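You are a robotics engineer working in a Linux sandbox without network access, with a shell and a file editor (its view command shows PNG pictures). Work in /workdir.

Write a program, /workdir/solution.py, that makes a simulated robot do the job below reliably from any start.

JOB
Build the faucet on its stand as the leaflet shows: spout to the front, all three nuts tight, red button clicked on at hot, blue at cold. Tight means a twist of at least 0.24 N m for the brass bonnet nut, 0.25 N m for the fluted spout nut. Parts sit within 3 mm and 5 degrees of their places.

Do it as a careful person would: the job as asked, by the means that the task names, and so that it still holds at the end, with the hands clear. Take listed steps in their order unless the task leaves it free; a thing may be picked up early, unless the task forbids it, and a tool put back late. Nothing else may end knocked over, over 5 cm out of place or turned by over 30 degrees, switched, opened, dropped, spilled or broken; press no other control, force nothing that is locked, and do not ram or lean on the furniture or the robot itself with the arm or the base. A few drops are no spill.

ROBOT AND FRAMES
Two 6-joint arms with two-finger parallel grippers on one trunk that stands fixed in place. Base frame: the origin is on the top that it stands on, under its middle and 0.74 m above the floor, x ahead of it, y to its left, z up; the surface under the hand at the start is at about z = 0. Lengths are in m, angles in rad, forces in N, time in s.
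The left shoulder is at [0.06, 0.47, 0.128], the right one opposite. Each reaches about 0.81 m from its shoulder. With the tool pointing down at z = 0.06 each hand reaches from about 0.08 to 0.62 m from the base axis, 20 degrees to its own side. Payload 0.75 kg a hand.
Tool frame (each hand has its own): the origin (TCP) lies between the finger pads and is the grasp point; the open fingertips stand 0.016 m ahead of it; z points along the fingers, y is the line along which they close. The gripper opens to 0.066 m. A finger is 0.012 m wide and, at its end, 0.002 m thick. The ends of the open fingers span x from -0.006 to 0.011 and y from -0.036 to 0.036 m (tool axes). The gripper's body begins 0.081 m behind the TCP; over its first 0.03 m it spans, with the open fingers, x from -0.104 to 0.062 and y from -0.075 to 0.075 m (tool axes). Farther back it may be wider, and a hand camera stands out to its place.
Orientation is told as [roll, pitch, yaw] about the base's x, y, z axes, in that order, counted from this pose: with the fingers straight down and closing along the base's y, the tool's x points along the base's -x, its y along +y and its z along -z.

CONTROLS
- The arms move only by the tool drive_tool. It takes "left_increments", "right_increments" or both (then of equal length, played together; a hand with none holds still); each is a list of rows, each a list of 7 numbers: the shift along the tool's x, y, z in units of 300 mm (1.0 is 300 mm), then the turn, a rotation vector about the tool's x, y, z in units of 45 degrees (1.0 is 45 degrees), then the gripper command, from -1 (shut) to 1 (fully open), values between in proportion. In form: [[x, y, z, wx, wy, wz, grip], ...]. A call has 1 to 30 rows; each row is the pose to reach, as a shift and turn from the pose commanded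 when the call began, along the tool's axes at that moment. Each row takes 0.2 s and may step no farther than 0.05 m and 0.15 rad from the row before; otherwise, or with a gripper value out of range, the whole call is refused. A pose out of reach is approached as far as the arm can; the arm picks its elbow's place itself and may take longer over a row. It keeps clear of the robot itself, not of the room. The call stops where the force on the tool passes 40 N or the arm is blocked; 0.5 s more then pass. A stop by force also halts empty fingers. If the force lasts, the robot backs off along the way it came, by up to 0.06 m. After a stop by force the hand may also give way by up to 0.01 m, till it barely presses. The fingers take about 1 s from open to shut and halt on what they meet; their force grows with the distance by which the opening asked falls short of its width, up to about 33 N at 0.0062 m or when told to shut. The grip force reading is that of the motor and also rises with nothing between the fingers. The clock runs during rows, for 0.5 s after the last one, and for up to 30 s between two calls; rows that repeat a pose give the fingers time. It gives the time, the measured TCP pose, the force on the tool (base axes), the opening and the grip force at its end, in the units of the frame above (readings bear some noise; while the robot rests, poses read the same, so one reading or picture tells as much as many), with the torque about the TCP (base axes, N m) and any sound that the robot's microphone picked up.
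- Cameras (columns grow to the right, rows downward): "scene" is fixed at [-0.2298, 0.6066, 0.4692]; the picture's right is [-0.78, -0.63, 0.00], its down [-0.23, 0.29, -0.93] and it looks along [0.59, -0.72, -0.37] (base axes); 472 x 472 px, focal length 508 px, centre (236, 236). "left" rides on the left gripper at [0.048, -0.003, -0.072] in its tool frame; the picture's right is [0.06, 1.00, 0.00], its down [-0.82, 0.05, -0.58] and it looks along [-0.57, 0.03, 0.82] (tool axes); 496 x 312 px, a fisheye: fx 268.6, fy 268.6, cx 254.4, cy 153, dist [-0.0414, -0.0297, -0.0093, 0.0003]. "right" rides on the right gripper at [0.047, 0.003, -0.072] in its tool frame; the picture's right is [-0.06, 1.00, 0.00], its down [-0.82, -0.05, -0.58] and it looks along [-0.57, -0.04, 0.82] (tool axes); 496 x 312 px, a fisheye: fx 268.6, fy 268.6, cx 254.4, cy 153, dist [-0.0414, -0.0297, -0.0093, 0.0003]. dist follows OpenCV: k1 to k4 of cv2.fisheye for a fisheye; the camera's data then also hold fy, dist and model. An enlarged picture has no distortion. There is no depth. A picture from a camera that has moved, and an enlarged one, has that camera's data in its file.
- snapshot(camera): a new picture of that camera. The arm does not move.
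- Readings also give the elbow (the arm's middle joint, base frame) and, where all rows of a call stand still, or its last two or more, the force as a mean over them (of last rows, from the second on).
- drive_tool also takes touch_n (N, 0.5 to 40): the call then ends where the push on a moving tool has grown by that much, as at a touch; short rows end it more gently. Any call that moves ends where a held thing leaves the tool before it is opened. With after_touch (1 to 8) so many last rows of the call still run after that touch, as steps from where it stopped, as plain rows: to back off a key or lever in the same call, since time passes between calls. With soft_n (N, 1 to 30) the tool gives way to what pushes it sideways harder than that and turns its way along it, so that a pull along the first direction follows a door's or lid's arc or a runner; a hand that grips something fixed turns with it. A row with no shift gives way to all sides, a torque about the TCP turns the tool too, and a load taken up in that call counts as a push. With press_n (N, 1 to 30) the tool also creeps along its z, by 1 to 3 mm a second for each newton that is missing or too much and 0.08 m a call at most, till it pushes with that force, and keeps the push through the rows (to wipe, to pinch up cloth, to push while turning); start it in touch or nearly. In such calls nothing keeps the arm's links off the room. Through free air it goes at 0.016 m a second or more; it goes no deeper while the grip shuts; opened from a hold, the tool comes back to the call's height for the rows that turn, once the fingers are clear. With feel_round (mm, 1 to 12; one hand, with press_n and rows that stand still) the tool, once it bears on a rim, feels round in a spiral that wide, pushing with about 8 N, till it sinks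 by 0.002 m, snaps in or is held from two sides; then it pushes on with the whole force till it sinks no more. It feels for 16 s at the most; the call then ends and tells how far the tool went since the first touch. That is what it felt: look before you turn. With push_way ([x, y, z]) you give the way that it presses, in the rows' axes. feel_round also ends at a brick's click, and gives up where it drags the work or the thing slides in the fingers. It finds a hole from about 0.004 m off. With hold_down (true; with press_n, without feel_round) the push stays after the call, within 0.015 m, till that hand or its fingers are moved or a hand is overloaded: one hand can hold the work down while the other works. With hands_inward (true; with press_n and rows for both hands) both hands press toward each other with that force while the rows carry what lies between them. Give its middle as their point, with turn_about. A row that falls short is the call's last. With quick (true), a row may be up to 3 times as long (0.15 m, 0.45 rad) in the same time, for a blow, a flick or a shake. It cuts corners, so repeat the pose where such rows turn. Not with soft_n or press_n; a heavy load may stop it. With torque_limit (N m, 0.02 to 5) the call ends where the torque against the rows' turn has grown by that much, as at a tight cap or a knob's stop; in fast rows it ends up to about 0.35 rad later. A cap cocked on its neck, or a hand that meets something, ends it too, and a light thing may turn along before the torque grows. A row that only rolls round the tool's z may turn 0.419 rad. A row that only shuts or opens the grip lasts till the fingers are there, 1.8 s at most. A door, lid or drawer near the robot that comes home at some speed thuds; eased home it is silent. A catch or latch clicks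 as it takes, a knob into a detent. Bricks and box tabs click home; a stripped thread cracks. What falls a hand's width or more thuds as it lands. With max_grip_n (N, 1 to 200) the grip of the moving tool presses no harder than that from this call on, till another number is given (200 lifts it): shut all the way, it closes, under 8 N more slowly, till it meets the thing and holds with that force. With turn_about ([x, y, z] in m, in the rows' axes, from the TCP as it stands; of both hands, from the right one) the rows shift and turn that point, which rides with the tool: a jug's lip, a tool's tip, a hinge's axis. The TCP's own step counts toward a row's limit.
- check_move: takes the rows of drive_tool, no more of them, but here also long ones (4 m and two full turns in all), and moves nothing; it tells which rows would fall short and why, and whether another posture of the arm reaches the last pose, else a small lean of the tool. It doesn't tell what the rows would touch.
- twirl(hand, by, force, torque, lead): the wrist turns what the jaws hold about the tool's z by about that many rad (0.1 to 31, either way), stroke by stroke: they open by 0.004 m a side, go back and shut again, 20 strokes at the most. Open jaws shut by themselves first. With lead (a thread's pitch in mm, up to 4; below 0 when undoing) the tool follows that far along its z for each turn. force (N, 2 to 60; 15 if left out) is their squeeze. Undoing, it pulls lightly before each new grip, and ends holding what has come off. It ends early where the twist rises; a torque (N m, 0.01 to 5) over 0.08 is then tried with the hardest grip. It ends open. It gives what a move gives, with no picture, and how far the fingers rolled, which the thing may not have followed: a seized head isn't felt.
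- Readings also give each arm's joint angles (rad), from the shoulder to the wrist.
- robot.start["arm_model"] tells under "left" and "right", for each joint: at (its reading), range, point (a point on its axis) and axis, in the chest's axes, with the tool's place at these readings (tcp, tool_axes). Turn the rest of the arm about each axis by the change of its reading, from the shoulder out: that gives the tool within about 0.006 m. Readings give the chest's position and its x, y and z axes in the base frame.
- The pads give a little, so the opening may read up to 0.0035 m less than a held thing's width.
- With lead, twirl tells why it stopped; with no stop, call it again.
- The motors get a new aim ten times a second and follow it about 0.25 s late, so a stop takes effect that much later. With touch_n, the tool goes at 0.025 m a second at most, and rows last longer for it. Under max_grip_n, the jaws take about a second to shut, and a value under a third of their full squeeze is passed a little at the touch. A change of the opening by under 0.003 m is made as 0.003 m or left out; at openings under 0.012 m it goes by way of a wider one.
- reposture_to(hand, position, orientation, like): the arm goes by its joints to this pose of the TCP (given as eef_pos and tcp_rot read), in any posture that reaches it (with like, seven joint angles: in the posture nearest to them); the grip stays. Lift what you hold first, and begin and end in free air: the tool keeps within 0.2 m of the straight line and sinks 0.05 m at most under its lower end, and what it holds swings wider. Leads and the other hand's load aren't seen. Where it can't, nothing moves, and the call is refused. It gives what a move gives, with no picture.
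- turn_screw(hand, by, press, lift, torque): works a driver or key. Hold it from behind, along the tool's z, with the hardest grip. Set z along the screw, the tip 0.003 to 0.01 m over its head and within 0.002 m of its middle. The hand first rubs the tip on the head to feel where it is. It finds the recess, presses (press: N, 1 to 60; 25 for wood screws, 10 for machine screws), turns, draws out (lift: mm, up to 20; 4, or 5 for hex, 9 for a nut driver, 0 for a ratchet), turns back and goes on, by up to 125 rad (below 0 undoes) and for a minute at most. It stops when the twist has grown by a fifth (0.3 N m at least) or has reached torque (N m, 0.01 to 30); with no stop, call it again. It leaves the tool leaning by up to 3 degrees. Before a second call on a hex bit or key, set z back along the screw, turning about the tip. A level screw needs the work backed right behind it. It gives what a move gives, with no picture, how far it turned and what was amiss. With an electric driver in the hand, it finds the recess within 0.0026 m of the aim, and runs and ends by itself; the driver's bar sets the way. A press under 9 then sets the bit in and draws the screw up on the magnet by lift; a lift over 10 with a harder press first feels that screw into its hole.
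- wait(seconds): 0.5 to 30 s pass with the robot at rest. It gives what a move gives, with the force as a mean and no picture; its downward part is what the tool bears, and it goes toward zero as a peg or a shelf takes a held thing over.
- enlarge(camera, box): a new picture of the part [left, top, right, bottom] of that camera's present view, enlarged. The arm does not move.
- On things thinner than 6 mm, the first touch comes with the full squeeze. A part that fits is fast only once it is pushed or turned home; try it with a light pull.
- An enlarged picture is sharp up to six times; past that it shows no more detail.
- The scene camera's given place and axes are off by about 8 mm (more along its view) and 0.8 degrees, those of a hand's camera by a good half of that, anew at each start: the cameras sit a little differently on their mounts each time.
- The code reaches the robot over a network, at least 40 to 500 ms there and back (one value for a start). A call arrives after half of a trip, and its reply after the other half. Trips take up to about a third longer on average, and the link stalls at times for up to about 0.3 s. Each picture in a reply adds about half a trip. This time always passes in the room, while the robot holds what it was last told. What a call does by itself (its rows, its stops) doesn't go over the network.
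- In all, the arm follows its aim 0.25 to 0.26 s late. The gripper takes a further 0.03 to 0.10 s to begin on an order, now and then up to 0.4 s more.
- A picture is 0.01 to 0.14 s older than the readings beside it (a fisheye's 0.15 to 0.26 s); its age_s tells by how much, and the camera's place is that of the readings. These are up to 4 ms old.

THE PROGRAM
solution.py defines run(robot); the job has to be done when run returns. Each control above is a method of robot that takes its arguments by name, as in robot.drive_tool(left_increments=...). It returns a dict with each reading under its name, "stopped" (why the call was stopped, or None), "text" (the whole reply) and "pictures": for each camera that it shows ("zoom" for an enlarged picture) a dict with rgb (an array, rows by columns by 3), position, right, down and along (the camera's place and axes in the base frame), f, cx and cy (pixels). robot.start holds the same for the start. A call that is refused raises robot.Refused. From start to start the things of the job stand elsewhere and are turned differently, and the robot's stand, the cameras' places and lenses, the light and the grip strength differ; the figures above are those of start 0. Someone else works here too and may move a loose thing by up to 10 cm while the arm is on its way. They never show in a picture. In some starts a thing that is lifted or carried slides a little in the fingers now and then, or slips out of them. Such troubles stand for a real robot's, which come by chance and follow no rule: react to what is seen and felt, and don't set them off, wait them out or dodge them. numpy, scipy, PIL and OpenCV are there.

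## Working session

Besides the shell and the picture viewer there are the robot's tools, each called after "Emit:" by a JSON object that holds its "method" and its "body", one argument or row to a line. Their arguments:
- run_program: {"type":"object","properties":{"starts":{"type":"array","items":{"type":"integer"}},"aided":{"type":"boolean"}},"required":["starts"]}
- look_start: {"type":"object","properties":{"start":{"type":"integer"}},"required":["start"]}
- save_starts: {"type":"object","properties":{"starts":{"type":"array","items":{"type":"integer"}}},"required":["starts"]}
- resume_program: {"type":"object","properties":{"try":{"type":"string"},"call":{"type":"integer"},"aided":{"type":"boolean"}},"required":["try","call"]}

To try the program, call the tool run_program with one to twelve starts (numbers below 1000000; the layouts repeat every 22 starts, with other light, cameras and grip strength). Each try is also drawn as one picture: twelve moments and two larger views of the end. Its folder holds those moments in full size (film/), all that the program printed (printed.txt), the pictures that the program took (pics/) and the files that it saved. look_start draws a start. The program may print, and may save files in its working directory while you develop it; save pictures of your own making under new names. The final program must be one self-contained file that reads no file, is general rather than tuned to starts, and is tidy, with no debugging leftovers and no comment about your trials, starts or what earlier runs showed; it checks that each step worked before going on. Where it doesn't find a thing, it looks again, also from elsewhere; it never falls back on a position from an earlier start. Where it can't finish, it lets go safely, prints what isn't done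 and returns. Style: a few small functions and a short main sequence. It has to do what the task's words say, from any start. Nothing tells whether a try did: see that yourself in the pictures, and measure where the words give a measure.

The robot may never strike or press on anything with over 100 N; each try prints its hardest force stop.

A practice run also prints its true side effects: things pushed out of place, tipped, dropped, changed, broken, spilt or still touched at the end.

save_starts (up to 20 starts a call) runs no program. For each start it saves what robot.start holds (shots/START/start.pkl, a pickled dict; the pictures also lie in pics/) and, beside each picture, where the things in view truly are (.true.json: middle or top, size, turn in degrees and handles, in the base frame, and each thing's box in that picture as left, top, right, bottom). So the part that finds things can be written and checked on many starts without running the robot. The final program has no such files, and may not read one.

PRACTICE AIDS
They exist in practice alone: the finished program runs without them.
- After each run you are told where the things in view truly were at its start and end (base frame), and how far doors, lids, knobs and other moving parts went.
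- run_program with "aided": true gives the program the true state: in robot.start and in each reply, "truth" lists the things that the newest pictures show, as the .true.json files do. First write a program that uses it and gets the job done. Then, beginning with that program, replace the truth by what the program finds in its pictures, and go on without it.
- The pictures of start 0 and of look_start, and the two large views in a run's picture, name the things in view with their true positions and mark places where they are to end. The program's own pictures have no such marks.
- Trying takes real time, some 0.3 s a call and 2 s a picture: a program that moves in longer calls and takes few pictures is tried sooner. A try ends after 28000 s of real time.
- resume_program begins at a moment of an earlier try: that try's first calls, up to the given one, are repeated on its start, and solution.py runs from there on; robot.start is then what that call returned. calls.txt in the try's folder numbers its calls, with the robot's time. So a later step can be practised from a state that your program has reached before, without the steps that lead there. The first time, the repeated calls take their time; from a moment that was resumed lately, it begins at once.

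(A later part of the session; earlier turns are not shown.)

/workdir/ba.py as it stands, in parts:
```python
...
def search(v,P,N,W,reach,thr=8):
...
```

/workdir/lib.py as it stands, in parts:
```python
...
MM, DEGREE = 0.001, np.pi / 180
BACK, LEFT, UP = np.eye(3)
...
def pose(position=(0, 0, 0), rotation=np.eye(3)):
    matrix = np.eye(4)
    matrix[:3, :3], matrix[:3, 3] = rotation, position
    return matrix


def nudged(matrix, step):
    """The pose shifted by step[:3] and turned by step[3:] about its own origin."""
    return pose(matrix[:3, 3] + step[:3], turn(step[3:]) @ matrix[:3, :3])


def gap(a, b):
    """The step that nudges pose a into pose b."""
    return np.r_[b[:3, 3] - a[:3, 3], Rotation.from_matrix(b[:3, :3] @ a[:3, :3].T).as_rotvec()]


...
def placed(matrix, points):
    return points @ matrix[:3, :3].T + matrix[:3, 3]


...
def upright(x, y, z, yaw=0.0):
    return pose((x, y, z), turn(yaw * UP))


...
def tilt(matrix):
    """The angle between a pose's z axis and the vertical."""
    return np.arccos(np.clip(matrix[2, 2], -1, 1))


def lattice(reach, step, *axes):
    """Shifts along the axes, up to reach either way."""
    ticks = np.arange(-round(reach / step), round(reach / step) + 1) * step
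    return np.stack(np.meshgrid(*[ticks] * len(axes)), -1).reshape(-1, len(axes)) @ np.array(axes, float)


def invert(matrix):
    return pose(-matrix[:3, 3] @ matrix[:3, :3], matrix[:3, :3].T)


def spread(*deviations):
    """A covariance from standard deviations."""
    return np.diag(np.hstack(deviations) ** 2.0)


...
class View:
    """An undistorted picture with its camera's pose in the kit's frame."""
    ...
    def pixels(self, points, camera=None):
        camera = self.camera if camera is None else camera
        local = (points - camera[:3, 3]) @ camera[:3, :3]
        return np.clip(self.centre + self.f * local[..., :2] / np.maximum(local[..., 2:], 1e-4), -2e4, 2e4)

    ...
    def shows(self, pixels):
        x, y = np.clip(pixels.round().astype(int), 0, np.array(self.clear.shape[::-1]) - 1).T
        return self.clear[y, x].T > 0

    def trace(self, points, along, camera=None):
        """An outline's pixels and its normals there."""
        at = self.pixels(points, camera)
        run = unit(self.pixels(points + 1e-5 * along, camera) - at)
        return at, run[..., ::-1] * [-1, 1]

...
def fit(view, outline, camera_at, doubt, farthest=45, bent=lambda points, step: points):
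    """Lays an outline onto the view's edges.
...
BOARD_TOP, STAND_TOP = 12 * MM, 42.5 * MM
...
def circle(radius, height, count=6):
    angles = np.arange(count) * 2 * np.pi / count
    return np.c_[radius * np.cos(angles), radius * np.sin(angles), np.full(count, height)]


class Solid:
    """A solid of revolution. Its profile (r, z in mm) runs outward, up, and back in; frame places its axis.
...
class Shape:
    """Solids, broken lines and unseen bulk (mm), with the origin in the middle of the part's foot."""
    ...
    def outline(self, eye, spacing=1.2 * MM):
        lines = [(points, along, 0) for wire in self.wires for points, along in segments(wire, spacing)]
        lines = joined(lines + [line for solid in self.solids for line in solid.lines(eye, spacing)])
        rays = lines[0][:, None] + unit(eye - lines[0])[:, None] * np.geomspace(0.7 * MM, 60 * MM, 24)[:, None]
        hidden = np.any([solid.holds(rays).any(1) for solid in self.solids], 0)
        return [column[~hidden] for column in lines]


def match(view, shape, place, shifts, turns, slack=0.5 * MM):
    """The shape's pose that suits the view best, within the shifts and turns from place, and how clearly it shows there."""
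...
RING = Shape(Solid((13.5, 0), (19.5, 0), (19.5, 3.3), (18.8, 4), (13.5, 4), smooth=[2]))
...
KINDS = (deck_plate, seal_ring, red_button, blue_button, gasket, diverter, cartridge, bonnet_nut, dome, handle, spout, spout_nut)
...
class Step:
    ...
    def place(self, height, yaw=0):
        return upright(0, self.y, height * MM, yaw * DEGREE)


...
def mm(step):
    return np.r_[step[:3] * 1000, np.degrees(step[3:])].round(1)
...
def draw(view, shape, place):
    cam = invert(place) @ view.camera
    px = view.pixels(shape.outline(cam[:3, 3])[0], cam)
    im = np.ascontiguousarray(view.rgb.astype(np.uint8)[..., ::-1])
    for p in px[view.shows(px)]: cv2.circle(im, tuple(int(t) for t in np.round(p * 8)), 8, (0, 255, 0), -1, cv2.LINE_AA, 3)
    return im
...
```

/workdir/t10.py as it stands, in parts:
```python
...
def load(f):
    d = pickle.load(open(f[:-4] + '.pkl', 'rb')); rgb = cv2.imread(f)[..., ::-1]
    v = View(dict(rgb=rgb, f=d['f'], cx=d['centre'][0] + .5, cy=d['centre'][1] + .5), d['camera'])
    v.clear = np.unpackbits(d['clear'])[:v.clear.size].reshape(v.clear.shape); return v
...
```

View /workdir/v/b.png

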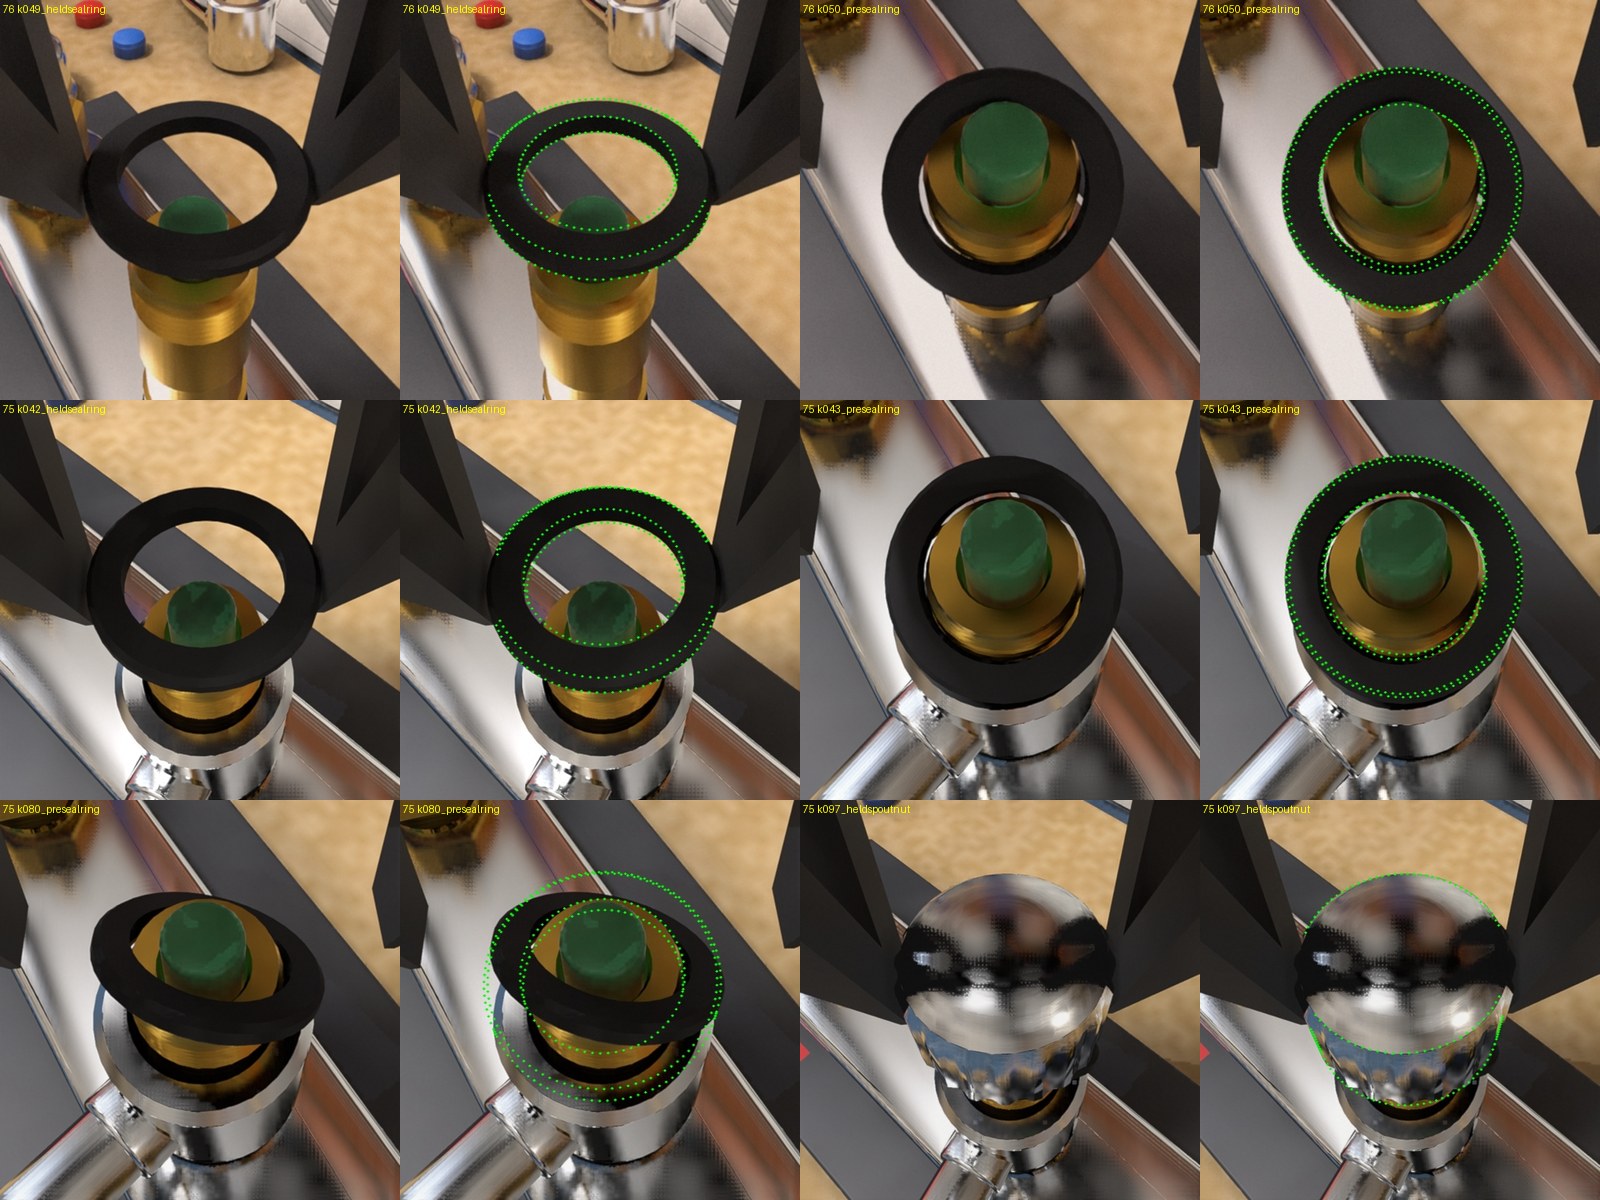

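View /workdir/runs/061_start77/film.png

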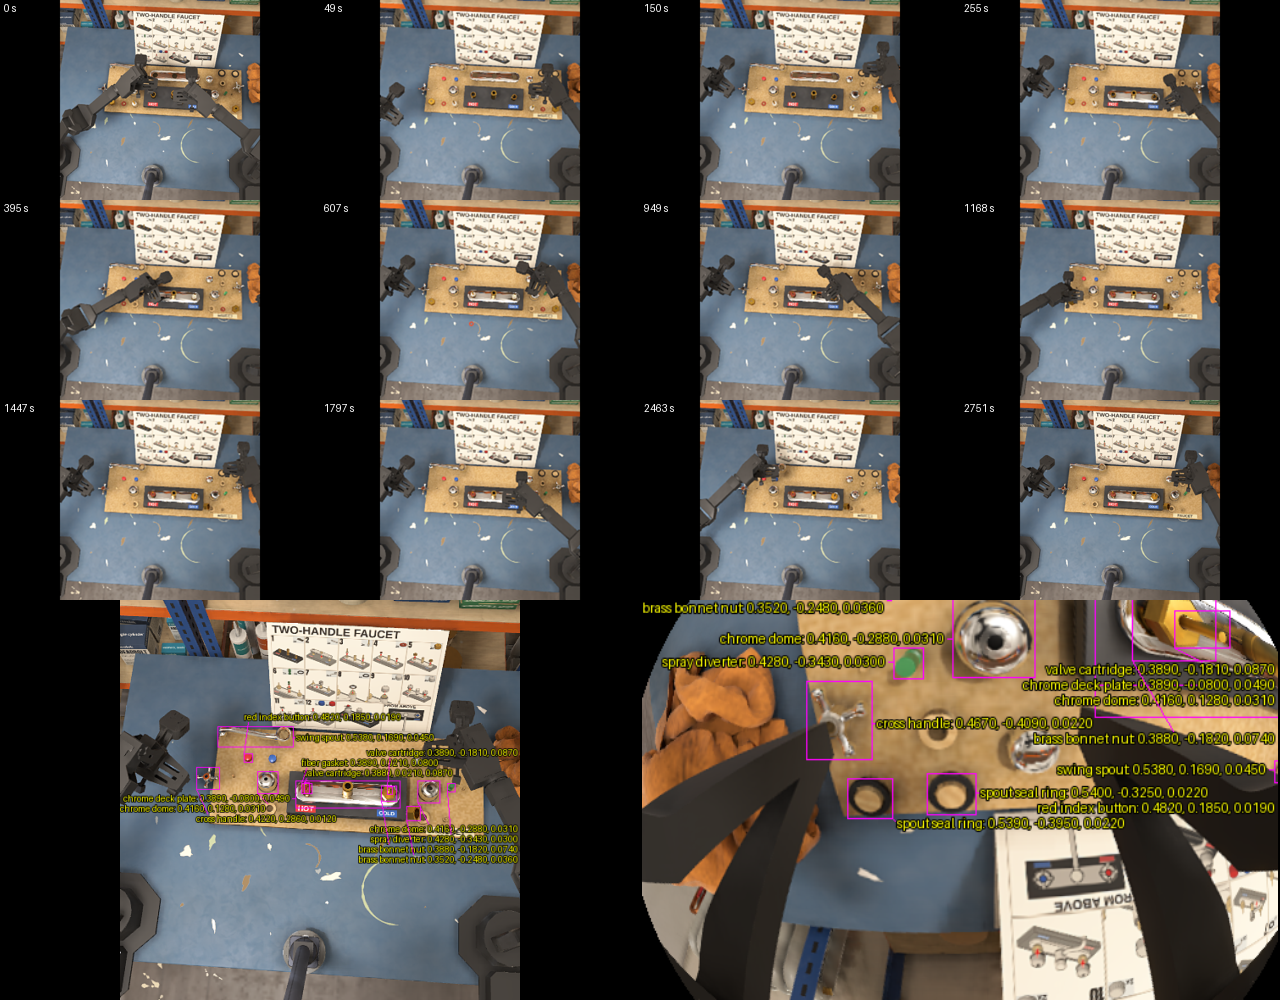

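```bash
cd /workdir; python3 - <<'E'
import glob,pickle,numpy as np,cv2
fs=sorted(glob.glob('runs/061_start77/k*_wide.pkl'))[-42:]
out=[]
for f in fs:
    d=pickle.load(open(f,'rb')); im=cv2.imread(f[:-4]+'.png'); c=d['camera']
    l=(np.array([-0.037,-0.168,0.036])-c[:3,3])@c[:3,:3]
    p=d['centre']+d['f']*l[:2]/l[2]
    if l[2]>0 and 50<p[0]<im.shape[1]-50 and 50<p[1]<im.shape[0]-50 and l[2]<0.3:
        x,y=p.astype(int); out.append(cv2.resize(im[y-50:y+50,x-50:x+50][::-1,::-1],(300,300),interpolation=cv2.INTER_CUBIC))
print(len(out))
out=out[:8]; out+= [out[0]*0]*(8-len(out))
cv2.imwrite('v/a.png',np.vstack([np.hstack(out[:4]),np.hstack(out[4:])]))
E
for d in runs/0[3-6]*_start*; do awk -v d=$d '/^== STEP/{s=$3" "$4" "$5} /left the tool/ && /^   #/{print d, s, $1,$6,$7}' $d/dev.log 2>/dev/null; done | grep -v "seal ring" | cut -c6-
```

```text
17
030_start0  #519 2 (right
048_start0 6 bonnet nut #515 8 (left
051_start12 0 deck plate #76 11 (right
051_start6 9 spout y=0 #247 18 (left
052_start12  #31 3 (right
052_start13  #29 3 (right
052_start13  #46 3 (right
052_start14  #29 5 (right
052_start14  #46 6 (right
052_start15  #31 3 (right
052_start15  #48 3 (right
052_start16  #29 3 (right
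052_start16  #46 3 (right
052_start17  #31 3 (right
052_start17  #50 1 (right
052_start18  #29 3 (right
052_start18  #46 3 (right
052_start19  #29 3 (right
052_start19  #46 3 (right
052_start20  #29 3 (right
052_start20  #46 3 (right
052_start22  #29 9 (right
052_start22  #46 8 (right
052_start23  #29 3 (right
052_start23  #46 3 (right
053_start0  #62 5 (right
053_start1  #48 1 (right
053_start1  #83 3 (right
053_start2  #46 3 (right
053_start2  #85 3 (right
054_start100  #75 1 (right
054_start101  #35 10 (right
054_start101  #59 5 (right
054_start101  #61 4 (right
054_start102  #143 16 (right
055_start105  #174 8 (right
055_start105  #178 5 (right
055_start105  #210 10 (right
055_start105  #233 9 (right
055_start105  #273 10 (right
055_start106  #172 11 (right
055_start106  #176 5 (right
055_start106  #231 10 (right
055_start107  #237 1 (right
055_start107  #259 12 (right
057_start38  #237 1 (right
057_start38  #250 1 (right
058_start48 13 dome y=102 #993 21 (left
058_start48 13 dome y=102 #1088 17 (left
058_start49 0 deck plate #74 5 (right
058_start49 3 gasket y=102 #316 2 (left
058_start49 3 gasket y=102 #403 2 (right
059_start57 9 spout y=0 #745 18 (right
059_start57 14 handle y=102 #1174 6 (left
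060_start59 6 bonnet nut #516 7 (left
060_start65 5 bonnet nut #418 7 (right
060_start65 11 spout nut #1186 4 (right
061_start75 11 spout nut #1393 2 (right
061_start76 6 bonnet nut #480 6 (left
061_start77 5 bonnet nut #574 15 (right
061_start81 13 dome y=102 #1286 5 (left
```

View /workdir/v/a.png

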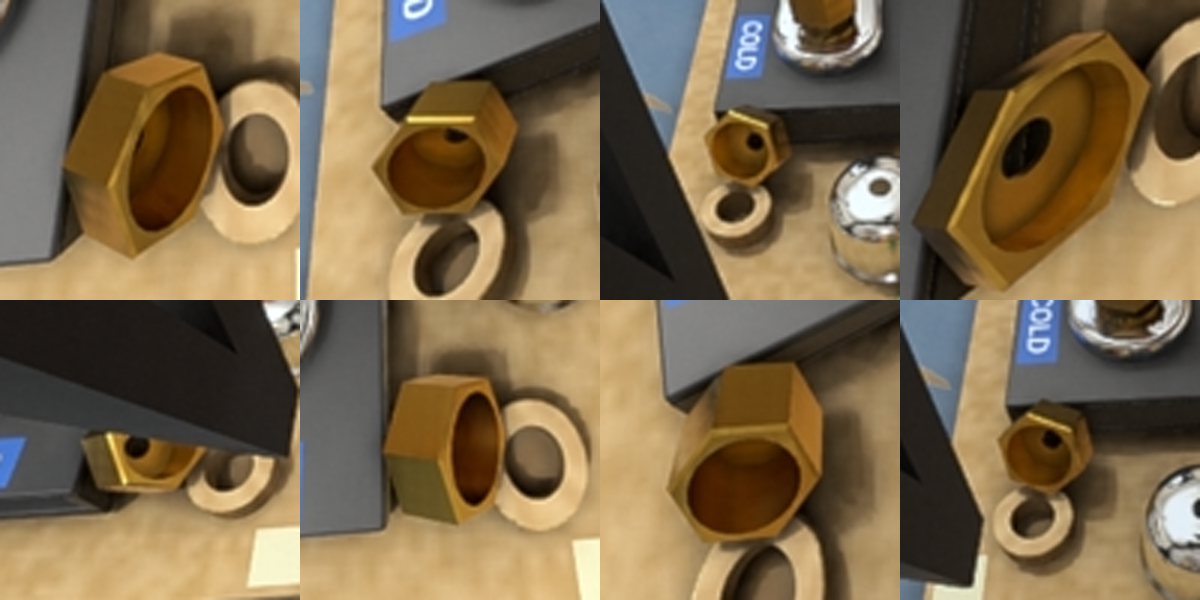

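```bash
cd /workdir; cat t12.py | head -30; cat ed.py; grep -n "rise(15" src_bak*/g_skills.py; nproc; free -g | head -2
```

```text
import sys, glob, pickle, time, lib
from lib import *
from t10 import load
def sight_off(f):
    v = load(f); d = pickle.load(open(f[:-4] + '.pkl', 'rb')); place = d.get('guess', d['place'])
    held = 'held' in f
    shifts = lattice(3 * MM, 0.5 * MM, BACK, LEFT) if held else lattice(6 * MM, 0.5 * MM, BACK, LEFT)
    turns = np.zeros((1, 3))
    t = time.time()
    found, c = match(v, RING, place, shifts, turns)
    o, c2 = match(v, RING, upright(*place[:3, 3], bearing(place[:, 0])), lattice(10 * MM, MM, BACK, LEFT), TILTS)
    s = ''
    if held:
        o3, c3 = match(v, RING, place, SLIDES, turns); s = 'slid %.2f %s' % (c3, mm(gap(found, o3))[:3])
    print(f[5:].split('/')[0][-7:], os.path.basename(f)[:9], 'c %.2f' % c, brief(found), 'tilt %.2f' % c2, mm(gap(found, o)), s, '%.1fs' % (time.time() - t))
for r in sys.argv[1:]:
    for f in sorted(glob.glob('runs/' + r + '/k*sealring.png')):
        sight_off(f)
import re
def sub(path, old, new):
    path = 'src/' + next(f for f in __import__('os').listdir('src') if f[0] == path) if len(path) == 1 else path
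    s = open(path).read()
    assert s.count(old) == 1, (path, old, s.count(old))
    open(path, 'w').write(s.replace(old, new))
def fun(path, name, new):
    """Replaces a whole function or method."""
    path = 'src/' + next(f for f in __import__('os').listdir('src') if f[0] == path)
    s = open(path).read()
    m = list(re.finditer(r'^( *)def %s\(' % name, s, re.M)); assert len(m) == 1, (name, len(m)); m = m[0]
    e = re.compile(r'\n+(?= {0,%d}\S)' % len(m[1])).search(s, m.end())
    open(path, 'w').write(s[:m.start()] + new.strip('\n') + (s[e.start():] if e else '\n'))
src_bak1/g_skills.py:131:    hand.rise(15 * MM)
src_bak2/g_skills.py:57:    hand.rise(15 * MM, pace=MM)
src_bak2/g_skills.py:155:    hand.rise(15 * MM)
src_bak3/g_skills.py:63:    hand.rise(15 * MM, pace=MM)
src_bak3/g_skills.py:179:    hand.rise(15 * MM)
src_bak4/g_skills.py:93:    hand.rise(15 * MM, pace=MM)
src_bak4/g_skills.py:201:    hand.rise(15 * MM)
2
               total        used        free      shared  buff/cache   available
Mem:               3           0           3           0           0           3
```

```bash
cd /workdir; cat > t20.py <<'E'
# where the post shows in the picture of the held ring
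import sys,glob,re,pickle; from lib import *
import lib; lib.log=lambda *a:None
def load(f):
    d=pickle.load(open(f,'rb')); rgb=cv2.imread(f[:-4]+'.png')[...,::-1]
    v=View(dict(rgb=rgb,f=d['f'],cx=d['centre'][0]+.5,cy=d['centre'][1]+.5),d['camera']); v.clear=np.unpackbits(d['clear'])[:rgb.shape[0]*rgb.shape[1]].reshape(rgb.shape[:2]); return v,d
TOP=Shape(Solid((0,60),(13,60),(13,73.7),(12,76.7),(7.4,76.7),(7.4,60),smooth=[2],plain=[1,5]))
def mask(v,place):
    for a in range(24):
        pts=np.array([[r*np.cos(t),r*np.sin(t),z] for t in np.array([a,a+1])*np.pi/12 for r in (12.8,20.3) for z in (-.3,4.3)])*MM
        cv2.fillConvexPoly(v.clear,cv2.convexHull(v.pixels(placed(place,pts)).round().astype(np.int32)),0)
ims=[];rows=[]
if __name__=='__main__':
  for d in sorted(glob.glob('runs/06[01]_start*')+glob.glob('runs/059_start*')):
    L=open(d+'/dev.log').read().split('\n')
    for i,l in enumerate(L):
        m=re.search(r'held seal ring (k\d+) \((\S+) (\S+) (\S+) .*TRUE d\[([^\]]*)\]',l)
        if not m or not 130<float(m[4])<145 or abs(float(m[2]))>6: continue
        dt=np.array(m[5].split(),float)
        post=None
        for l2 in L[i+1:i+9]:
            m2=re.search(r'pre seal ring (k\d+) \((\S+) (\S+) (\S+) .*TRUE d\[([^\]]*)\] z(\d+) y\S+ t(\d+)',l2)
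            if m2:
                if int(m2[7])<4: post=np.array([m2[2],m2[3]],float)+np.array(m2[5].split(),float)[:2]
                v2,_=load(glob.glob(d+'/'+m2[1]+'*.pkl')[0]); p2,c2=match(v2,TOP,upright(0,0,STAND_TOP),lattice(3*MM,.5*MM,BACK,LEFT),np.zeros((1,3)))
                break
        else: continue
        v,dd=load(glob.glob(d+'/'+m[1]+'*.pkl')[0]); mask(v,dd['place'])
        p,c=match(v,TOP,upright(0,0,STAND_TOP),lattice(3*MM,.5*MM,BACK,LEFT),np.zeros((1,3)))
        need=None if post is None else post-dt[:2]
        print(d[5:],m[1],'seen',(p[:2,3]/MM).round(1),'c %.2f'%c,'need',need,'dz',dt[2],'| free',(p2[:2,3]/MM).round(1),'%.2f'%c2)
        if need is not None: rows.append(np.r_[p[:2,3]/MM,need,dt[2]])
        ims.append(cv2.resize(draw(v,TOP,p)[::-1,::-1],(400,400)))
  R=np.array(rows); print('need',R[:,2:4].mean(0),R[:,2:4].std(0),'resid',(R[:,2:4]-R[:,:2]).mean(0),(R[:,2:4]-R[:,:2]).std(0))
  cv2.imwrite('v/a.png',np.vstack([np.hstack(ims[k:k+4]) for k in (0,4,8)]))
E
python3 t20.py
```

```text
059_start56 k071 seen [0.1 0.4] c 0.34 need None dz 1.5 | free [-0.3  0.3] 0.41
059_start56 k081 seen [-0.1  0.2] c 0.41 need [-0.2  1.7] dz -0.3 | free [-0.4  0.3] 0.36
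059_start56 k089 seen [1.  1.8] c 0.32 need [-0.6 -0.1] dz -3.4 | free [0.2 0.4] 0.37
059_start57 k035 seen [0.5 0.7] c 0.31 need [-0.6  0.7] dz -0.3 | free [-0.   0.4] 0.39
059_start57 k075 seen [-0.   0.1] c 0.42 need [-0.2  0.3] dz -1.5 | free [-0.1 -0.1] 0.43
060_start58 k034 seen [-0.2 -0.1] c 0.29 need [0.6 0.4] dz 0.4 | free [-0.2 -0.1] 0.34
060_start58 k042 seen [-0.2 -0. ] c 0.33 need [0.  0.2] dz 0.1 | free [-0.2 -0.3] 0.39
060_start59 k064 seen [0.4 0.4] c 0.27 need [-0.8 -0.9] dz -1.8 | free [0.1 0.1] 0.34
060_start59 k072 seen [0.3 0.3] c 0.30 need [-1.  -0.4] dz -2.1 | free [0.  0.2] 0.39
060_start60 k055 seen [0.1 0.1] c 0.30 need [1.5 1.5] dz 0.9 | free [0.3 0.1] 0.34
060_start60 k080 seen [-0.1 -0. ] c 0.31 need [0.4 0.8] dz 0.3 | free [-0.2 -0.3] 0.34
060_start61 k034 seen [0.1 0.1] c 0.15 need [ 0.3 -0.3] dz 0.7 | free [0.  0.3] 0.33
060_start61 k042 seen [0.2 0.1] c 0.27 need [-0.4 -0.3] dz -0.1 | free [0.3 0.4] 0.36
060_start62 k049 seen [-0.2  0.1] c 0.17 need [ 0.2 -0.5] dz 0.2 | free [-0.   0.1] 0.36
060_start62 k057 seen [0.1 0.1] c 0.35 need [0.3 0.3] dz -0.1 | free [0.1 0. ] 0.42
060_start63 k034 seen [0.4 0.2] c 0.33 need [-1.  -0.1] dz -0.8 | free [0. 0.] 0.39
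060_start63 k042 seen [0.3 0.2] c 0.35 need [ 0.1 -0.4] dz -2.6 | free [0.1 0.1] 0.40
060_start64 k073 seen [-0.3 -0.1] c 0.23 need None dz -2.8 | free [-0.2 -0.3] 0.34
060_start64 k081 seen [-0.3 -0.1] c 0.24 need [-0.1  0.2] dz 0.5 | free [-0.2  0.1] 0.33
060_start65 k081 seen [-0.1 -0. ] c 0.26 need [-0.7  1. ] dz 0.1 | free [-0.4 -0. ] 0.35
060_start65 k089 seen [-0.2  0.1] c 0.29 need [-0.6  0.4] dz -0.2 | free [-0.2  0.3] 0.38
060_start66 k034 seen [-0.1  0.1] c 0.12 need [0.2 1.1] dz -0.6 | free [-0.2  0.2] 0.31
060_start66 k042 seen [0.  0.1] c 0.24 need [ 0.3 -0.6] dz 0.5 | free [0.1 0.5] 0.30
060_start67 k048 seen [0.3 0.2] c 0.29 need [-0.7 -1.3] dz -1.3 | free [-0.5 -0.3] 0.36
060_start67 k077 seen [0.3 0.3] c 0.32 need [-0.1 -1.1] dz -0.8 | free [-0.4 -0.4] 0.34
060_start68 k034 seen [0.3 0.2] c 0.25 need None dz -0.3 | free [0.2 0.2] 0.34
060_start68 k060 seen [0.1 0.2] c 0.29 need [0.7 0.2] dz -1.2 | free [0.1 0.4] 0.34
061_start70 k049 seen [ 0.1 -0.1] c 0.18 need [0.6 1.8] dz 0.5 | free [0.2 0.2] 0.36
061_start70 k057 seen [0.1 0.1] c 0.30 need [-0.6 -0.3] dz -0.6 | free [-0.1  0.1] 0.40
061_start71 k034 seen [0.1 0. ] c 0.31 need [-0.3  0.1] dz -0.4 | free [0.5 0.1] 0.36
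061_start71 k042 seen [0. 0.] c 0.32 need [-0.6 -0.9] dz -0.7 | free [0.2 0.2] 0.42
061_start72 k034 seen [-0.  0.] c 0.23 need [-0.1 -0.8] dz -0.0 | free [-0.2 -0.1] 0.33
061_start72 k084 seen [-0.1  0. ] c 0.25 need [-0.1  0.8] dz -1.1 | free [-0.1 -0.1] 0.37
061_start73 k077 seen [ 0. -0.] c 0.16 need [-0.4  1.2] dz 0.3 | free [-0.  -0.1] 0.39
061_start73 k138 seen [0.1 0.1] c 0.28 need [-0.8 -0.9] dz -1.0 | free [0.1 0.3] 0.45
061_start74 k034 seen [0.2 0.1] c 0.20 need [ 1.4 -0.8] dz -0.4 | free [0.4 0.3] 0.33
061_start74 k042 seen [0.2 0.3] c 0.28 need [ 0.  -0.8] dz -0.8 | free [0.1 0.2] 0.35
061_start75 k034 seen [0.8 0.3] c 0.24 need [1.4 1.8] dz 1.3 | free [ 0.1 -0.2] 0.32
061_start75 k042 seen [0.1 0.2] c 0.29 need None dz 0.7 | free [ 0.3 -0.1] 0.42
061_start75 k079 seen [-0.  0.] c 0.35 need None dz -1.6 | free [ 0.1 -0.3] 0.25
061_start76 k049 seen [0.3 0.2] c 0.16 need None dz 0.2 | free [ 0.5 -0.4] 0.25
061_start78 k035 seen [-0.   0.1] c 0.19 need [ 0.4 -0.5] dz -1.0 | free [0.3 0.1] 0.35
061_start78 k043 seen [-0.   0.1] c 0.20 need [-1.1 -0.3] dz -1.0 | free [-0.2 -0.1] 0.38
061_start79 k035 seen [0.1 0.1] c 0.27 need [-0.5  0.5] dz -0.7 | free [0.2 0.5] 0.32
061_start79 k043 seen [0.1 0.2] c 0.33 need [-0.4  0.6] dz 0.4 | free [0.  0.2] 0.36
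061_start80 k034 seen [-0.1  0. ] c 0.29 need [ 0.  -0.2] dz -1.4 | free [ 0.2 -0.4] 0.36
061_start80 k042 seen [0.1 0. ] c 0.28 need [1.4 1.3] dz 1.0 | free [-0.1  0.1] 0.38
061_start81 k078 seen [1.  0.3] c 0.16 need [-0.4 -0.9] dz -0.9 | free [-0.   0.2] 0.33
061_start81 k086 seen [-0.1  0.1] c 0.28 need [-0.9 -0.4] dz -1.6 | free [-0.1  0.3] 0.36
need [-0.08  0.1 ] [0.66 0.83] resid [-0.21 -0.06] [0.74 0.91]
```

```bash
cd /workdir; cat > t21.py <<'E'
# in-hand depth from apparent size
import sys,glob,re,pickle; from lib import *
from t20 import load
import lib
def refit(v,shape,place,dev):
    pixels = v.f * 0.5*MM / np.linalg.norm(place[:3, 3] - v.eye)
    step,info,share=fit(v,shape.outline,lambda more: invert(nudged(place,more))@v.camera,spread(dev),farthest=2*pixels+1)
    return nudged(place,step),share
for name in sys.argv[1:]:
  kind=next(k for k in KINDS if k.name==name); rows=[]
  for d in sorted(glob.glob('runs/06[01]_start*')+glob.glob('runs/059_start*')):
    for l in open(d+'/dev.log'):
        m=re.search(r'held %s (k\d+) \((\S+) (\S+) (\S+) y\S+ t(\S+)\).*TRUE d\[([^\]]*)\] z\S+ y\S+ t(\d+)'%name,l)
        if not m or float(m[4])<100 or abs(float(m[2]))>6 or int(m[7])>8: continue
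        dt=np.array(m[6].split(),float)
        if abs(dt).max()>6: continue
        v,dd=load(glob.glob(d+'/'+m[1]+'*.pkl')[0]); p0=dd['place']
        a,s=refit(v,kind.shape,p0,[2*MM]*3+[1e-4]*3); b,s2=refit(v,kind.shape,p0,[2*MM]*3+[.03]*2+[1e-4])
        rows.append(np.r_[dt,mm(gap(p0,a))[:3],mm(gap(p0,b))[:3]])
        if len(sys.argv)==2: print(d[9:],m[1],'true',dt,'fit',mm(gap(p0,a))[:3],'%.2f'%s,mm(gap(p0,b))[:5],'t',m[7])
  R=np.array(rows); print(name,len(R),'dz',R[:,2].mean().round(2),R[:,2].std().round(2),'| free',(R[:,2]-R[:,5]).mean().round(2),(R[:,2]-R[:,5]).std().round(2),'| +tilt',(R[:,2]-R[:,8]).mean().round(2),(R[:,2]-R[:,8]).std().round(2), '| xy',R[:,:2].std(0),(R[:,:2]-R[:,3:5]).std(0),(R[:,:2]-R[:,6:8]).std(0))
E
python3 t21.py 'seal ring'; python3 t21.py gasket cartridge 'bonnet nut' diverter dome handle 'red button' 'spout nut'
```

```text
start56 k071 true [-0.6 -0.6  1.5] fit [ 0.2  0.9 -1.3] 0.45 [ 0.1  0.4 -0.6 -0.3  1.8] t 3
start56 k081 true [ 0.2  0.3 -0.3] fit [ 0.   0.3 -0.7] 0.43 [-0.1 -0.3  0.5 -2.1  1.3] t 0
start56 k089 true [ 0.6  1.1 -3.4] fit [ 0.9  1.6 -2.3] 0.42 [ 0.6  1.1 -1.4 -1.3  0.9] t 1
start57 k035 true [-0.5 -0.7 -0.3] fit [ 0.1  0.  -0.2] 0.38 [-0.3 -0.3  0.4 -1.4  1.4] t 0
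start57 k075 true [ 0.2  0.7 -1.5] fit [ 1.   1.1 -1.9] 0.30 [ 1.   1.2 -2.1  0.9  0.8] t 1
start58 k034 true [-1.6 -0.4  0.4] fit [-0.  -0.   0.1] 0.44 [-0.4 -0.3  0.8 -0.7  0.9] t 1
start58 k042 true [-1.  -0.2  0.1] fit [ 0.6  0.2 -0.6] 0.33 [ 0.9  0.2 -0.7  0.7  1.8] t 2
start59 k064 true [-0.2  0.9 -1.8] fit [ 0.8  1.2 -1.8] 0.42 [ 0.5  0.7 -0.8 -1.3  1. ] t 0
start59 k072 true [-0.1  1.4 -2.1] fit [ 1.3  2.  -2.5] 0.43 [ 0.1  0.  -0.8  2.7 -1.4] t 0
start60 k055 true [-1.5 -0.5  0.9] fit [ 0.1  0.1 -0.1] 0.36 [-0.1 -0.2  0.4 -0.6  1.1] t 0
start60 k080 true [-1.4 -0.8  0.3] fit [ 0.1  0.2 -0.5] 0.37 [-0.2 -0.1  0.1 -0.6  1. ] t 0
start61 k034 true [-1.3 -0.7  0.7] fit [ 0.  -0.3  0.5] 0.38 [-0.4 -0.8  1.2 -0.9  0.5] t 0
start61 k042 true [-0.6  0.3 -0.1] fit [ 0.2  0.3 -0.8] 0.34 [-0.3 -0.5  0.8 -2.2  1.3] t 0
start62 k049 true [-1.2  0.5  0.2] fit [ 0.1  0.1 -0.1] 0.41 [-0.3 -0.4  0.5 -0.8  0.4] t 0
start62 k057 true [-1.3  0.7 -0.1] fit [ 0.   0.3 -0.7] 0.39 [-0.1 -0.2  0.2 -1.3  1. ] t 0
start63 k034 true [-0.1  0.1 -0.8] fit [ 0.7  0.9 -1.2] 0.37 [ 0.2  0.2  0.2 -1.7  1.3] t 0
start63 k042 true [-0.2  1.4 -2.6] fit [-0.2 -0.4  0.5] 0.27 [ 0.2  0.9 -1.6  2.4 -3.4] t 7
start64 k081 true [-0.9 -0.2  0.5] fit [ 0.  0. -0.] 0.41 [-0.3 -0.3  0.8 -0.8  1.1] t 0
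start65 k081 true [-2.3  1.   0.1] fit [-0.  -0.   0.1] 0.38 [-0.6 -0.4  0.8 -1.1  1.6] t 0
start65 k089 true [-1.5  1.6 -0.2] fit [ 0.8  0.7 -1.2] 0.41 [ 0.3  0.2  0.1 -1.4  1.3] t 1
start66 k034 true [-0.2 -0.1 -0.6] fit [-0.2 -0.1  0.3] 0.45 [-0.   0.1  0.1  0.5 -0. ] t 1
start66 k042 true [-1.3 -0.4  0.5] fit [-0.1  0.2 -0.4] 0.42 [-0.4 -0.3  0.6 -1.1  0.9] t 0
start67 k048 true [-2.3  4.3 -1.3] fit [ 0.9  1.3 -2. ] 0.42 [ 0.6  0.7 -1.  -1.3  0.8] t 0
start67 k077 true [-2.9  3.1 -0.8] fit [ 0.2  0.4 -0.9] 0.35 [-0.1 -0.1  0.1 -1.3  1.2] t 0
start68 k034 true [-1.5  0.5 -0.3] fit [ 0.2  0.3 -0.9] 0.34 [-0.   0.1 -0.4 -0.5  1. ] t 0
start68 k060 true [-1.7  0.8 -1.2] fit [ 0.   0.  -0.1] 0.35 [ 0.5  0.6 -1.1  0.7 -1.4] t 3
start70 k049 true [-1.6 -0.8  0.5] fit [ 0.4  0.3 -0.4] 0.35 [-0.1 -0.2  0.2 -1.3  0.5] t 0
start70 k057 true [-0.5  0.3 -0.6] fit [ 1.2  1.1 -2. ] 0.40 [ 0.8  0.7 -1.2 -0.5  1.1] t 0
start71 k034 true [-0.8  0.9 -0.4] fit [ 0.9  0.9 -1.3] 0.40 [ 0.5  0.6 -0.4 -0.8  1.2] t 0
start71 k042 true [-0.4  0.9 -0.7] fit [ 0.9  0.8 -1.2] 0.42 [ 0.5  0.3 -0.2 -1.   1.3] t 1
start72 k034 true [ 0.1 -0.2 -0. ] fit [ 0.4  0.5 -1.1] 0.43 [ 0.  -0.1 -0.1 -1.1  1.1] t 0
start72 k084 true [ 0.1  0.2 -1.1] fit [ 0.8  1.  -1.6] 0.39 [ 0.3  0.4 -0.3 -1.8  0.9] t 0
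start73 k077 true [-0.6 -0.2  0.3] fit [ 0.1  0.1 -0.2] 0.41 [-0.3 -0.2  0.3 -0.4  1.5] t 0
start73 k138 true [-0.3  0.9 -1. ] fit [ 0.8  1.  -1.6] 0.44 [ 0.6  0.7 -1.  -0.7  0.8] t 0
start74 k034 true [-1.5 -0.2 -0.4] fit [ 0.2  0.3 -0.8] 0.43 [-0.1 -0.1  0.  -1.2  0.6] t 0
start74 k042 true [-0.1  0.8 -0.8] fit [ 0.8  1.  -1.4] 0.39 [ 0.3  0.4 -0.1 -1.4  1.4] t 0
start75 k034 true [-1.5 -0.8  1.3] fit [ 0.   0.  -0.1] 0.35 [-0.3 -0.4  0.8 -0.4  1.3] t 1
start75 k042 true [-1.4 -0.1  0.7] fit [-0.2 -0.1  0.3] 0.35 [-0.7 -0.7  1.7 -1.6  1.7] t 0
start75 k079 true [ 0.4  1.5 -1.6] fit [ 1.7  1.2 -2.8] 0.37 [ 1.1  0.6 -2.7  5.7 -5.6] t 0
start76 k049 true [-0.8 -0.8  0.2] fit [ 0.1  0.1 -0.2] 0.36 [-0.2 -0.2  0.2 -0.7  1.2] t 1
start78 k035 true [ 0.6  1.5 -1. ] fit [ 0.8  0.9 -1. ] 0.41 [ 0.6  0.7 -0.8 -1.1  0.9] t 1
start78 k043 true [ 1.1  1.3 -1. ] fit [ 0.8  0.8 -1.2] 0.43 [ 0.6  0.7 -0.9 -0.7  1.4] t 1
start79 k035 true [-0.5  0.5 -0.7] fit [ 0.7  0.7 -0.6] 0.36 [ 0.3  0.4 -0.1 -1.5  1.2] t 1
start79 k043 true [-1.6  0.4  0.4] fit [ 0.   0.3 -0.7] 0.39 [-0.6 -0.4  1.  -2.   1.5] t 0
start80 k034 true [-0.   1.2 -1.4] fit [ 0.  0. -0.] 0.34 [ 0.4  0.7 -1.  -1.5 -2.6] t 4
start80 k042 true [-1.5 -0.3  1. ] fit [ 0.2 -0.  -0.3] 0.41 [-0.2 -0.4  0.5 -1.4  0.4] t 1
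start81 k078 true [ 0.4  0.9 -0.9] fit [ 0.9  1.1 -1.1] 0.41 [ 0.5  0.6 -0.5 -1.   1.2] t 0
start81 k086 true [-0.1  0.4 -1.6] fit [ 0.8  1.2 -2. ] 0.43 [ 0.6  0.8 -1.3 -1.1  0.4] t 0
seal ring 48 dz -0.44 0.99 | free 0.4 0.86 | +tilt -0.25 0.67 | xy [0.85 0.98] [0.74 0.87] [0.72 0.85]
gasket 53 dz -0.37 0.48 | free -0.27 0.33 | +tilt -0.42 0.39 | xy [0.4  0.33] [0.42 0.32] [0.39 0.36]Traceback (most recent call last):
  File "/workdir/t21.py", line 21, in <module>
    R=np.array(rows); print(name,len(R),'dz',R[:,2].mean().round(2),R[:,2].std().round(2),'| free',(R[:,2]-R[:,5]).mean().round(2),(R[:,2]-R[:,5]).std().round(2),'| +tilt',(R[:,2]-R[:,8]).mean().round(2),(R[:,2]-R[:,8]).std().round(2), '| xy',R[:,:2].std(0),(R[:,:2]-R[:,3:5]).std(0),(R[:,:2]-R[:,6:8]).std(0))
                                             ~^^^^^
IndexError: too many indices for array: array is 1-dimensional, but 2 were indexed
```

```bash
cd /workdir; cat > t22.py <<'E'
# silhouette residuals of the held ring, at its true depth
import sys,glob,re,pickle; from lib import *
from t20 import load
def samples(tagre,lo=100):
  for d in sorted(glob.glob('runs/06[01]_start*')+glob.glob('runs/059_start*')):
    w=None
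    for l in open(d+'/dev.log'):
        m=re.search(r'shut .* w (\S+)',l)
        if m: w=float(m[1])
        m=re.search(tagre+r' seal ring (k\d+) \((\S+) (\S+) (\S+) y\S+ t(\S+)\).*TRUE d\[([^\]]*)\] z\S+ y\S+ t(\d+)',l)
        if not m or float(m[4])<lo: continue
        dt=np.array(m[6].split(),float)
        if abs(dt).max()>8: continue
        v,dd=load(glob.glob(d+'/'+m[1]+'*.pkl')[0]); yield d[9:]+' '+m[1],v,dd,dt,int(m[7]),w
if __name__=='__main__':
  ims=[]
  for name,v,dd,dt,t,w in samples('held'):
    if name.split()[0][-2:] in ('58','70','81') and len(ims)<6:
        p=dd['place']; ray=p[:3,3]-v.eye; p=pose(p[:3,3]+ray*dt[2]*MM/ray[2],p[:3,:3])
        im=np.clip((v.rgb/255)**0.5*255,0,255).astype(np.uint8)[...,::-1]; s=3; im=cv2.resize(im,None,fx=s,fy=s,interpolation=cv2.INTER_CUBIC)
        cam=invert(p)@v.camera; px=(v.pixels(RING.outline(cam[:3,3])[0],cam)+.5)*s-.5
        for q in px: cv2.circle(im,tuple(int(x) for x in np.round(q*8)),10,(0,255,0),-1,cv2.LINE_AA,3)
        c=px.mean(0).astype(int); ims.append(cv2.getRectSubPix(im,(800,640),tuple(map(float,c)))[::-1,::-1]); print(name,dt,t,w,v.rgb.shape)
  cv2.imwrite('v/a.png',np.vstack([np.hstack(ims[k:k+2]) for k in (0,2)]))
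E
python3 t22.py
```

```text
start58 k034 [-1.6 -0.4  0.4] 1 39.0 (496, 496, 3)
start58 k042 [-1.  -0.2  0.1] 2 38.9 (496, 496, 3)
start70 k049 [-1.6 -0.8  0.5] 0 38.9 (496, 496, 3)
start70 k057 [-0.5  0.3 -0.6] 0 38.9 (496, 496, 3)
start81 k078 [ 0.4  0.9 -0.9] 0 38.9 (496, 496, 3)
start81 k086 [-0.1  0.4 -1.6] 0 38.9 (496, 496, 3)
```

View /workdir/v/a.png

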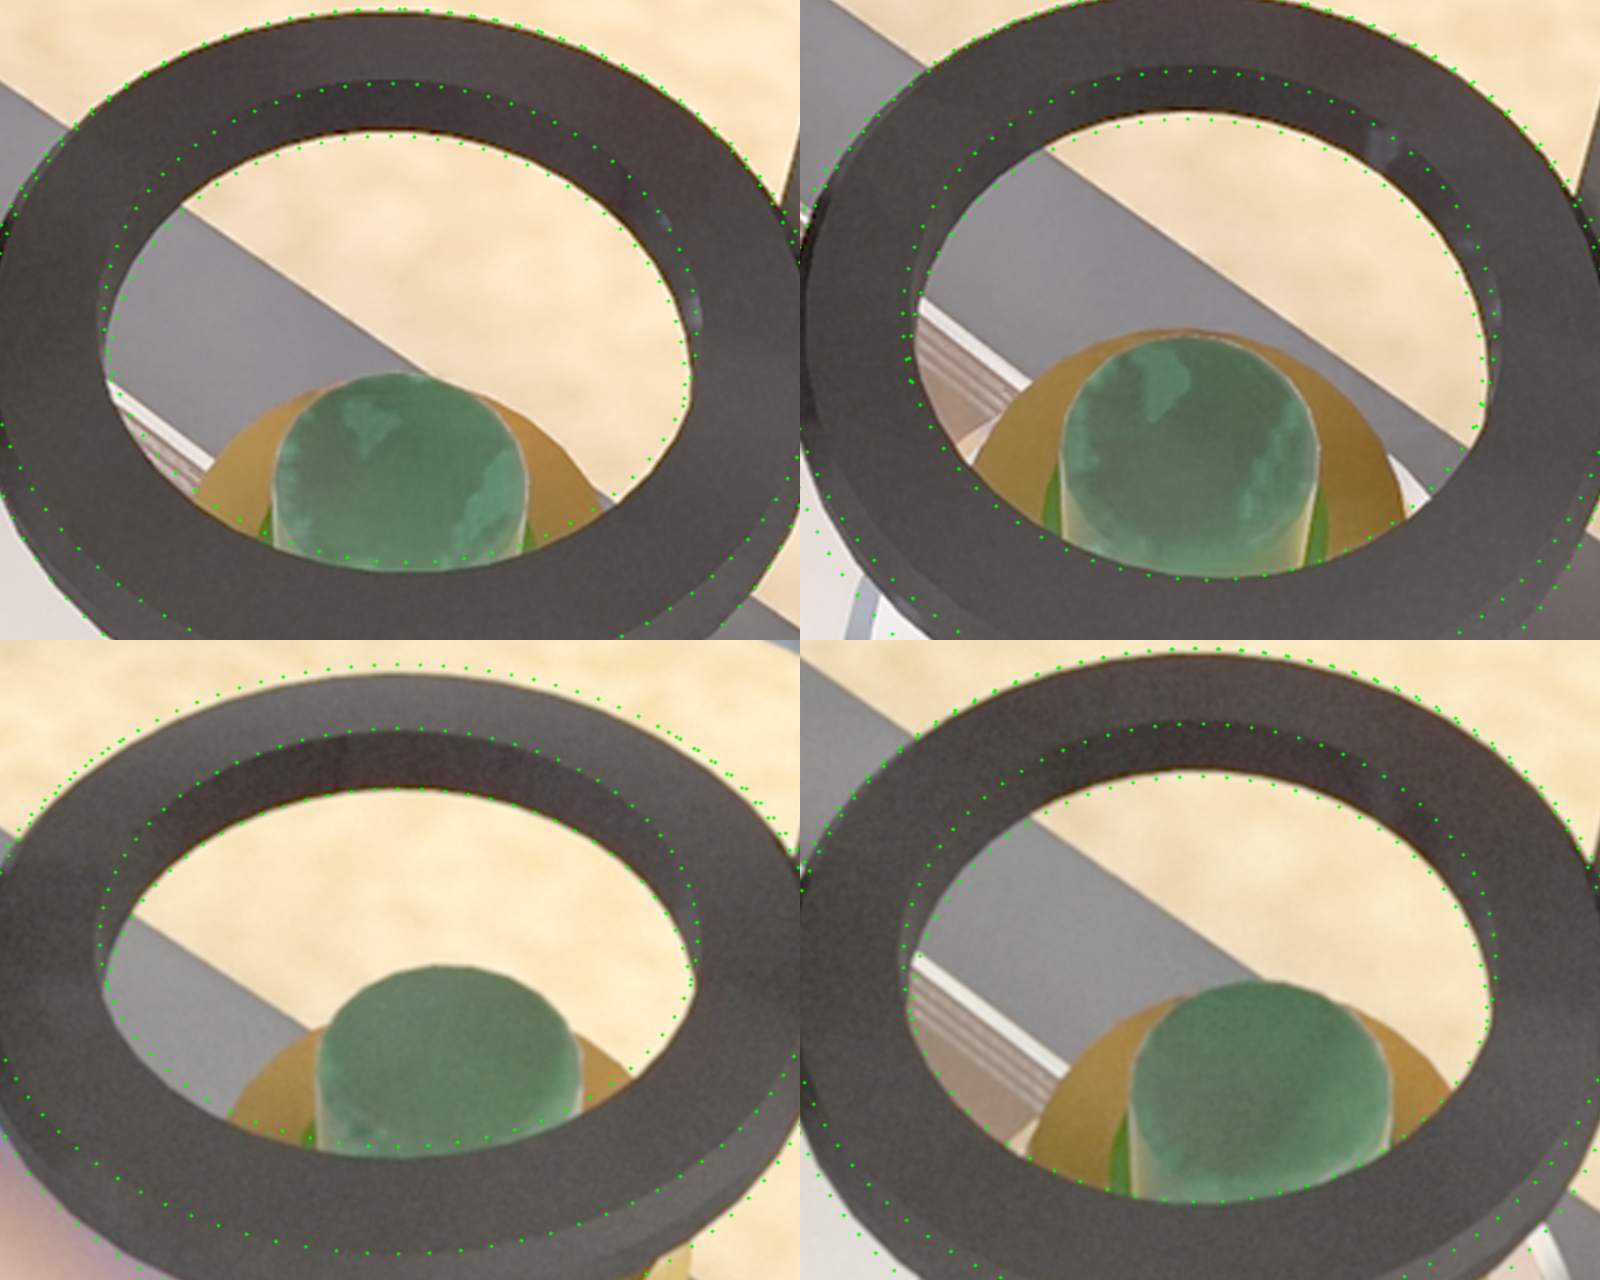

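```bash
cd /workdir; cat > t23.py <<'E'
from t22 import *
from scipy.optimize import least_squares
T=np.arange(72)*np.pi/36; OUT=np.c_[np.cos(T),np.sin(T),0*T]
def edges(v,p,ri,ro,h):
    """silhouette points: (r index, top?, angle)"""
    eye=placed(invert(p),v.eye); res=[]
    for inner in (0,1):
        r=ri if inner else ro
        facing=(OUT@eye-r)*(1-2*inner)      # wall visible
        for k in range(72):
            if abs(facing[k])<0.012: continue
            res.append((inner,facing[k]<0,k))
    return np.array(res,int)
def pts(e,ri,ro,h,oval=0):
    r=np.where(e[:,0],ri,ro); return OUT[e[:,2]]*r[:,None]+np.outer(e[:,1]*h,UP)
for tag,lo in (('pre',15),('held',100)):
  R=[]
  for name,v,dd,dt,t,w in samples(tag,lo):
    p=dd['place']
    if t>1 or tilt(p)>0.03 or (tag=='pre' and p[2,3]>0.03): continue
    ray=p[:3,3]-v.eye; p=pose(p[:3,3]+ray*dt[2]*MM/ray[2],p[:3,:3])
    ri,ro,h=13.7*MM,19.3*MM,4*MM
    e=edges(v,p,ri,ro,h); P=placed(p,pts(e,ri,ro,h)); along=np.cross(UP,OUT[e[:,2]])*(1-2*e[:,:1])@p[:3,:3].T
    at,n=v.trace(P,along); ok=v.shows(at)
    off,s=v.edges(at,n,np.full((len(at),3),-0.6),np.full(len(at),7.)); ok&=s>12
    def res(x):
        q=nudged(p,np.r_[x[:2],0,0,0,0]*MM)
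        return (((v.pixels(placed(q,pts(e,*(x[2:5]*MM))))-at)*n).sum(1)-off)[ok]
    r=least_squares(res,[0,0,13.7,19.3,4],loss='soft_l1',f_scale=.3); R.append(np.r_[r.x[2:],np.median(abs(r.fun)),ok.sum()])
  R=np.array(R); print(tag,len(R),np.median(R,0),R.std(0))
E
python3 t23.py
```

```text
pre 90 [13.21 19.87  1.7   0.38 99.  ] [ 0.23  0.3   0.95  0.23 10.04]
held 43 [ 13.58  19.46   2.97   0.3  113.  ] [0.09 0.13 0.18 0.07 4.7 ]
```

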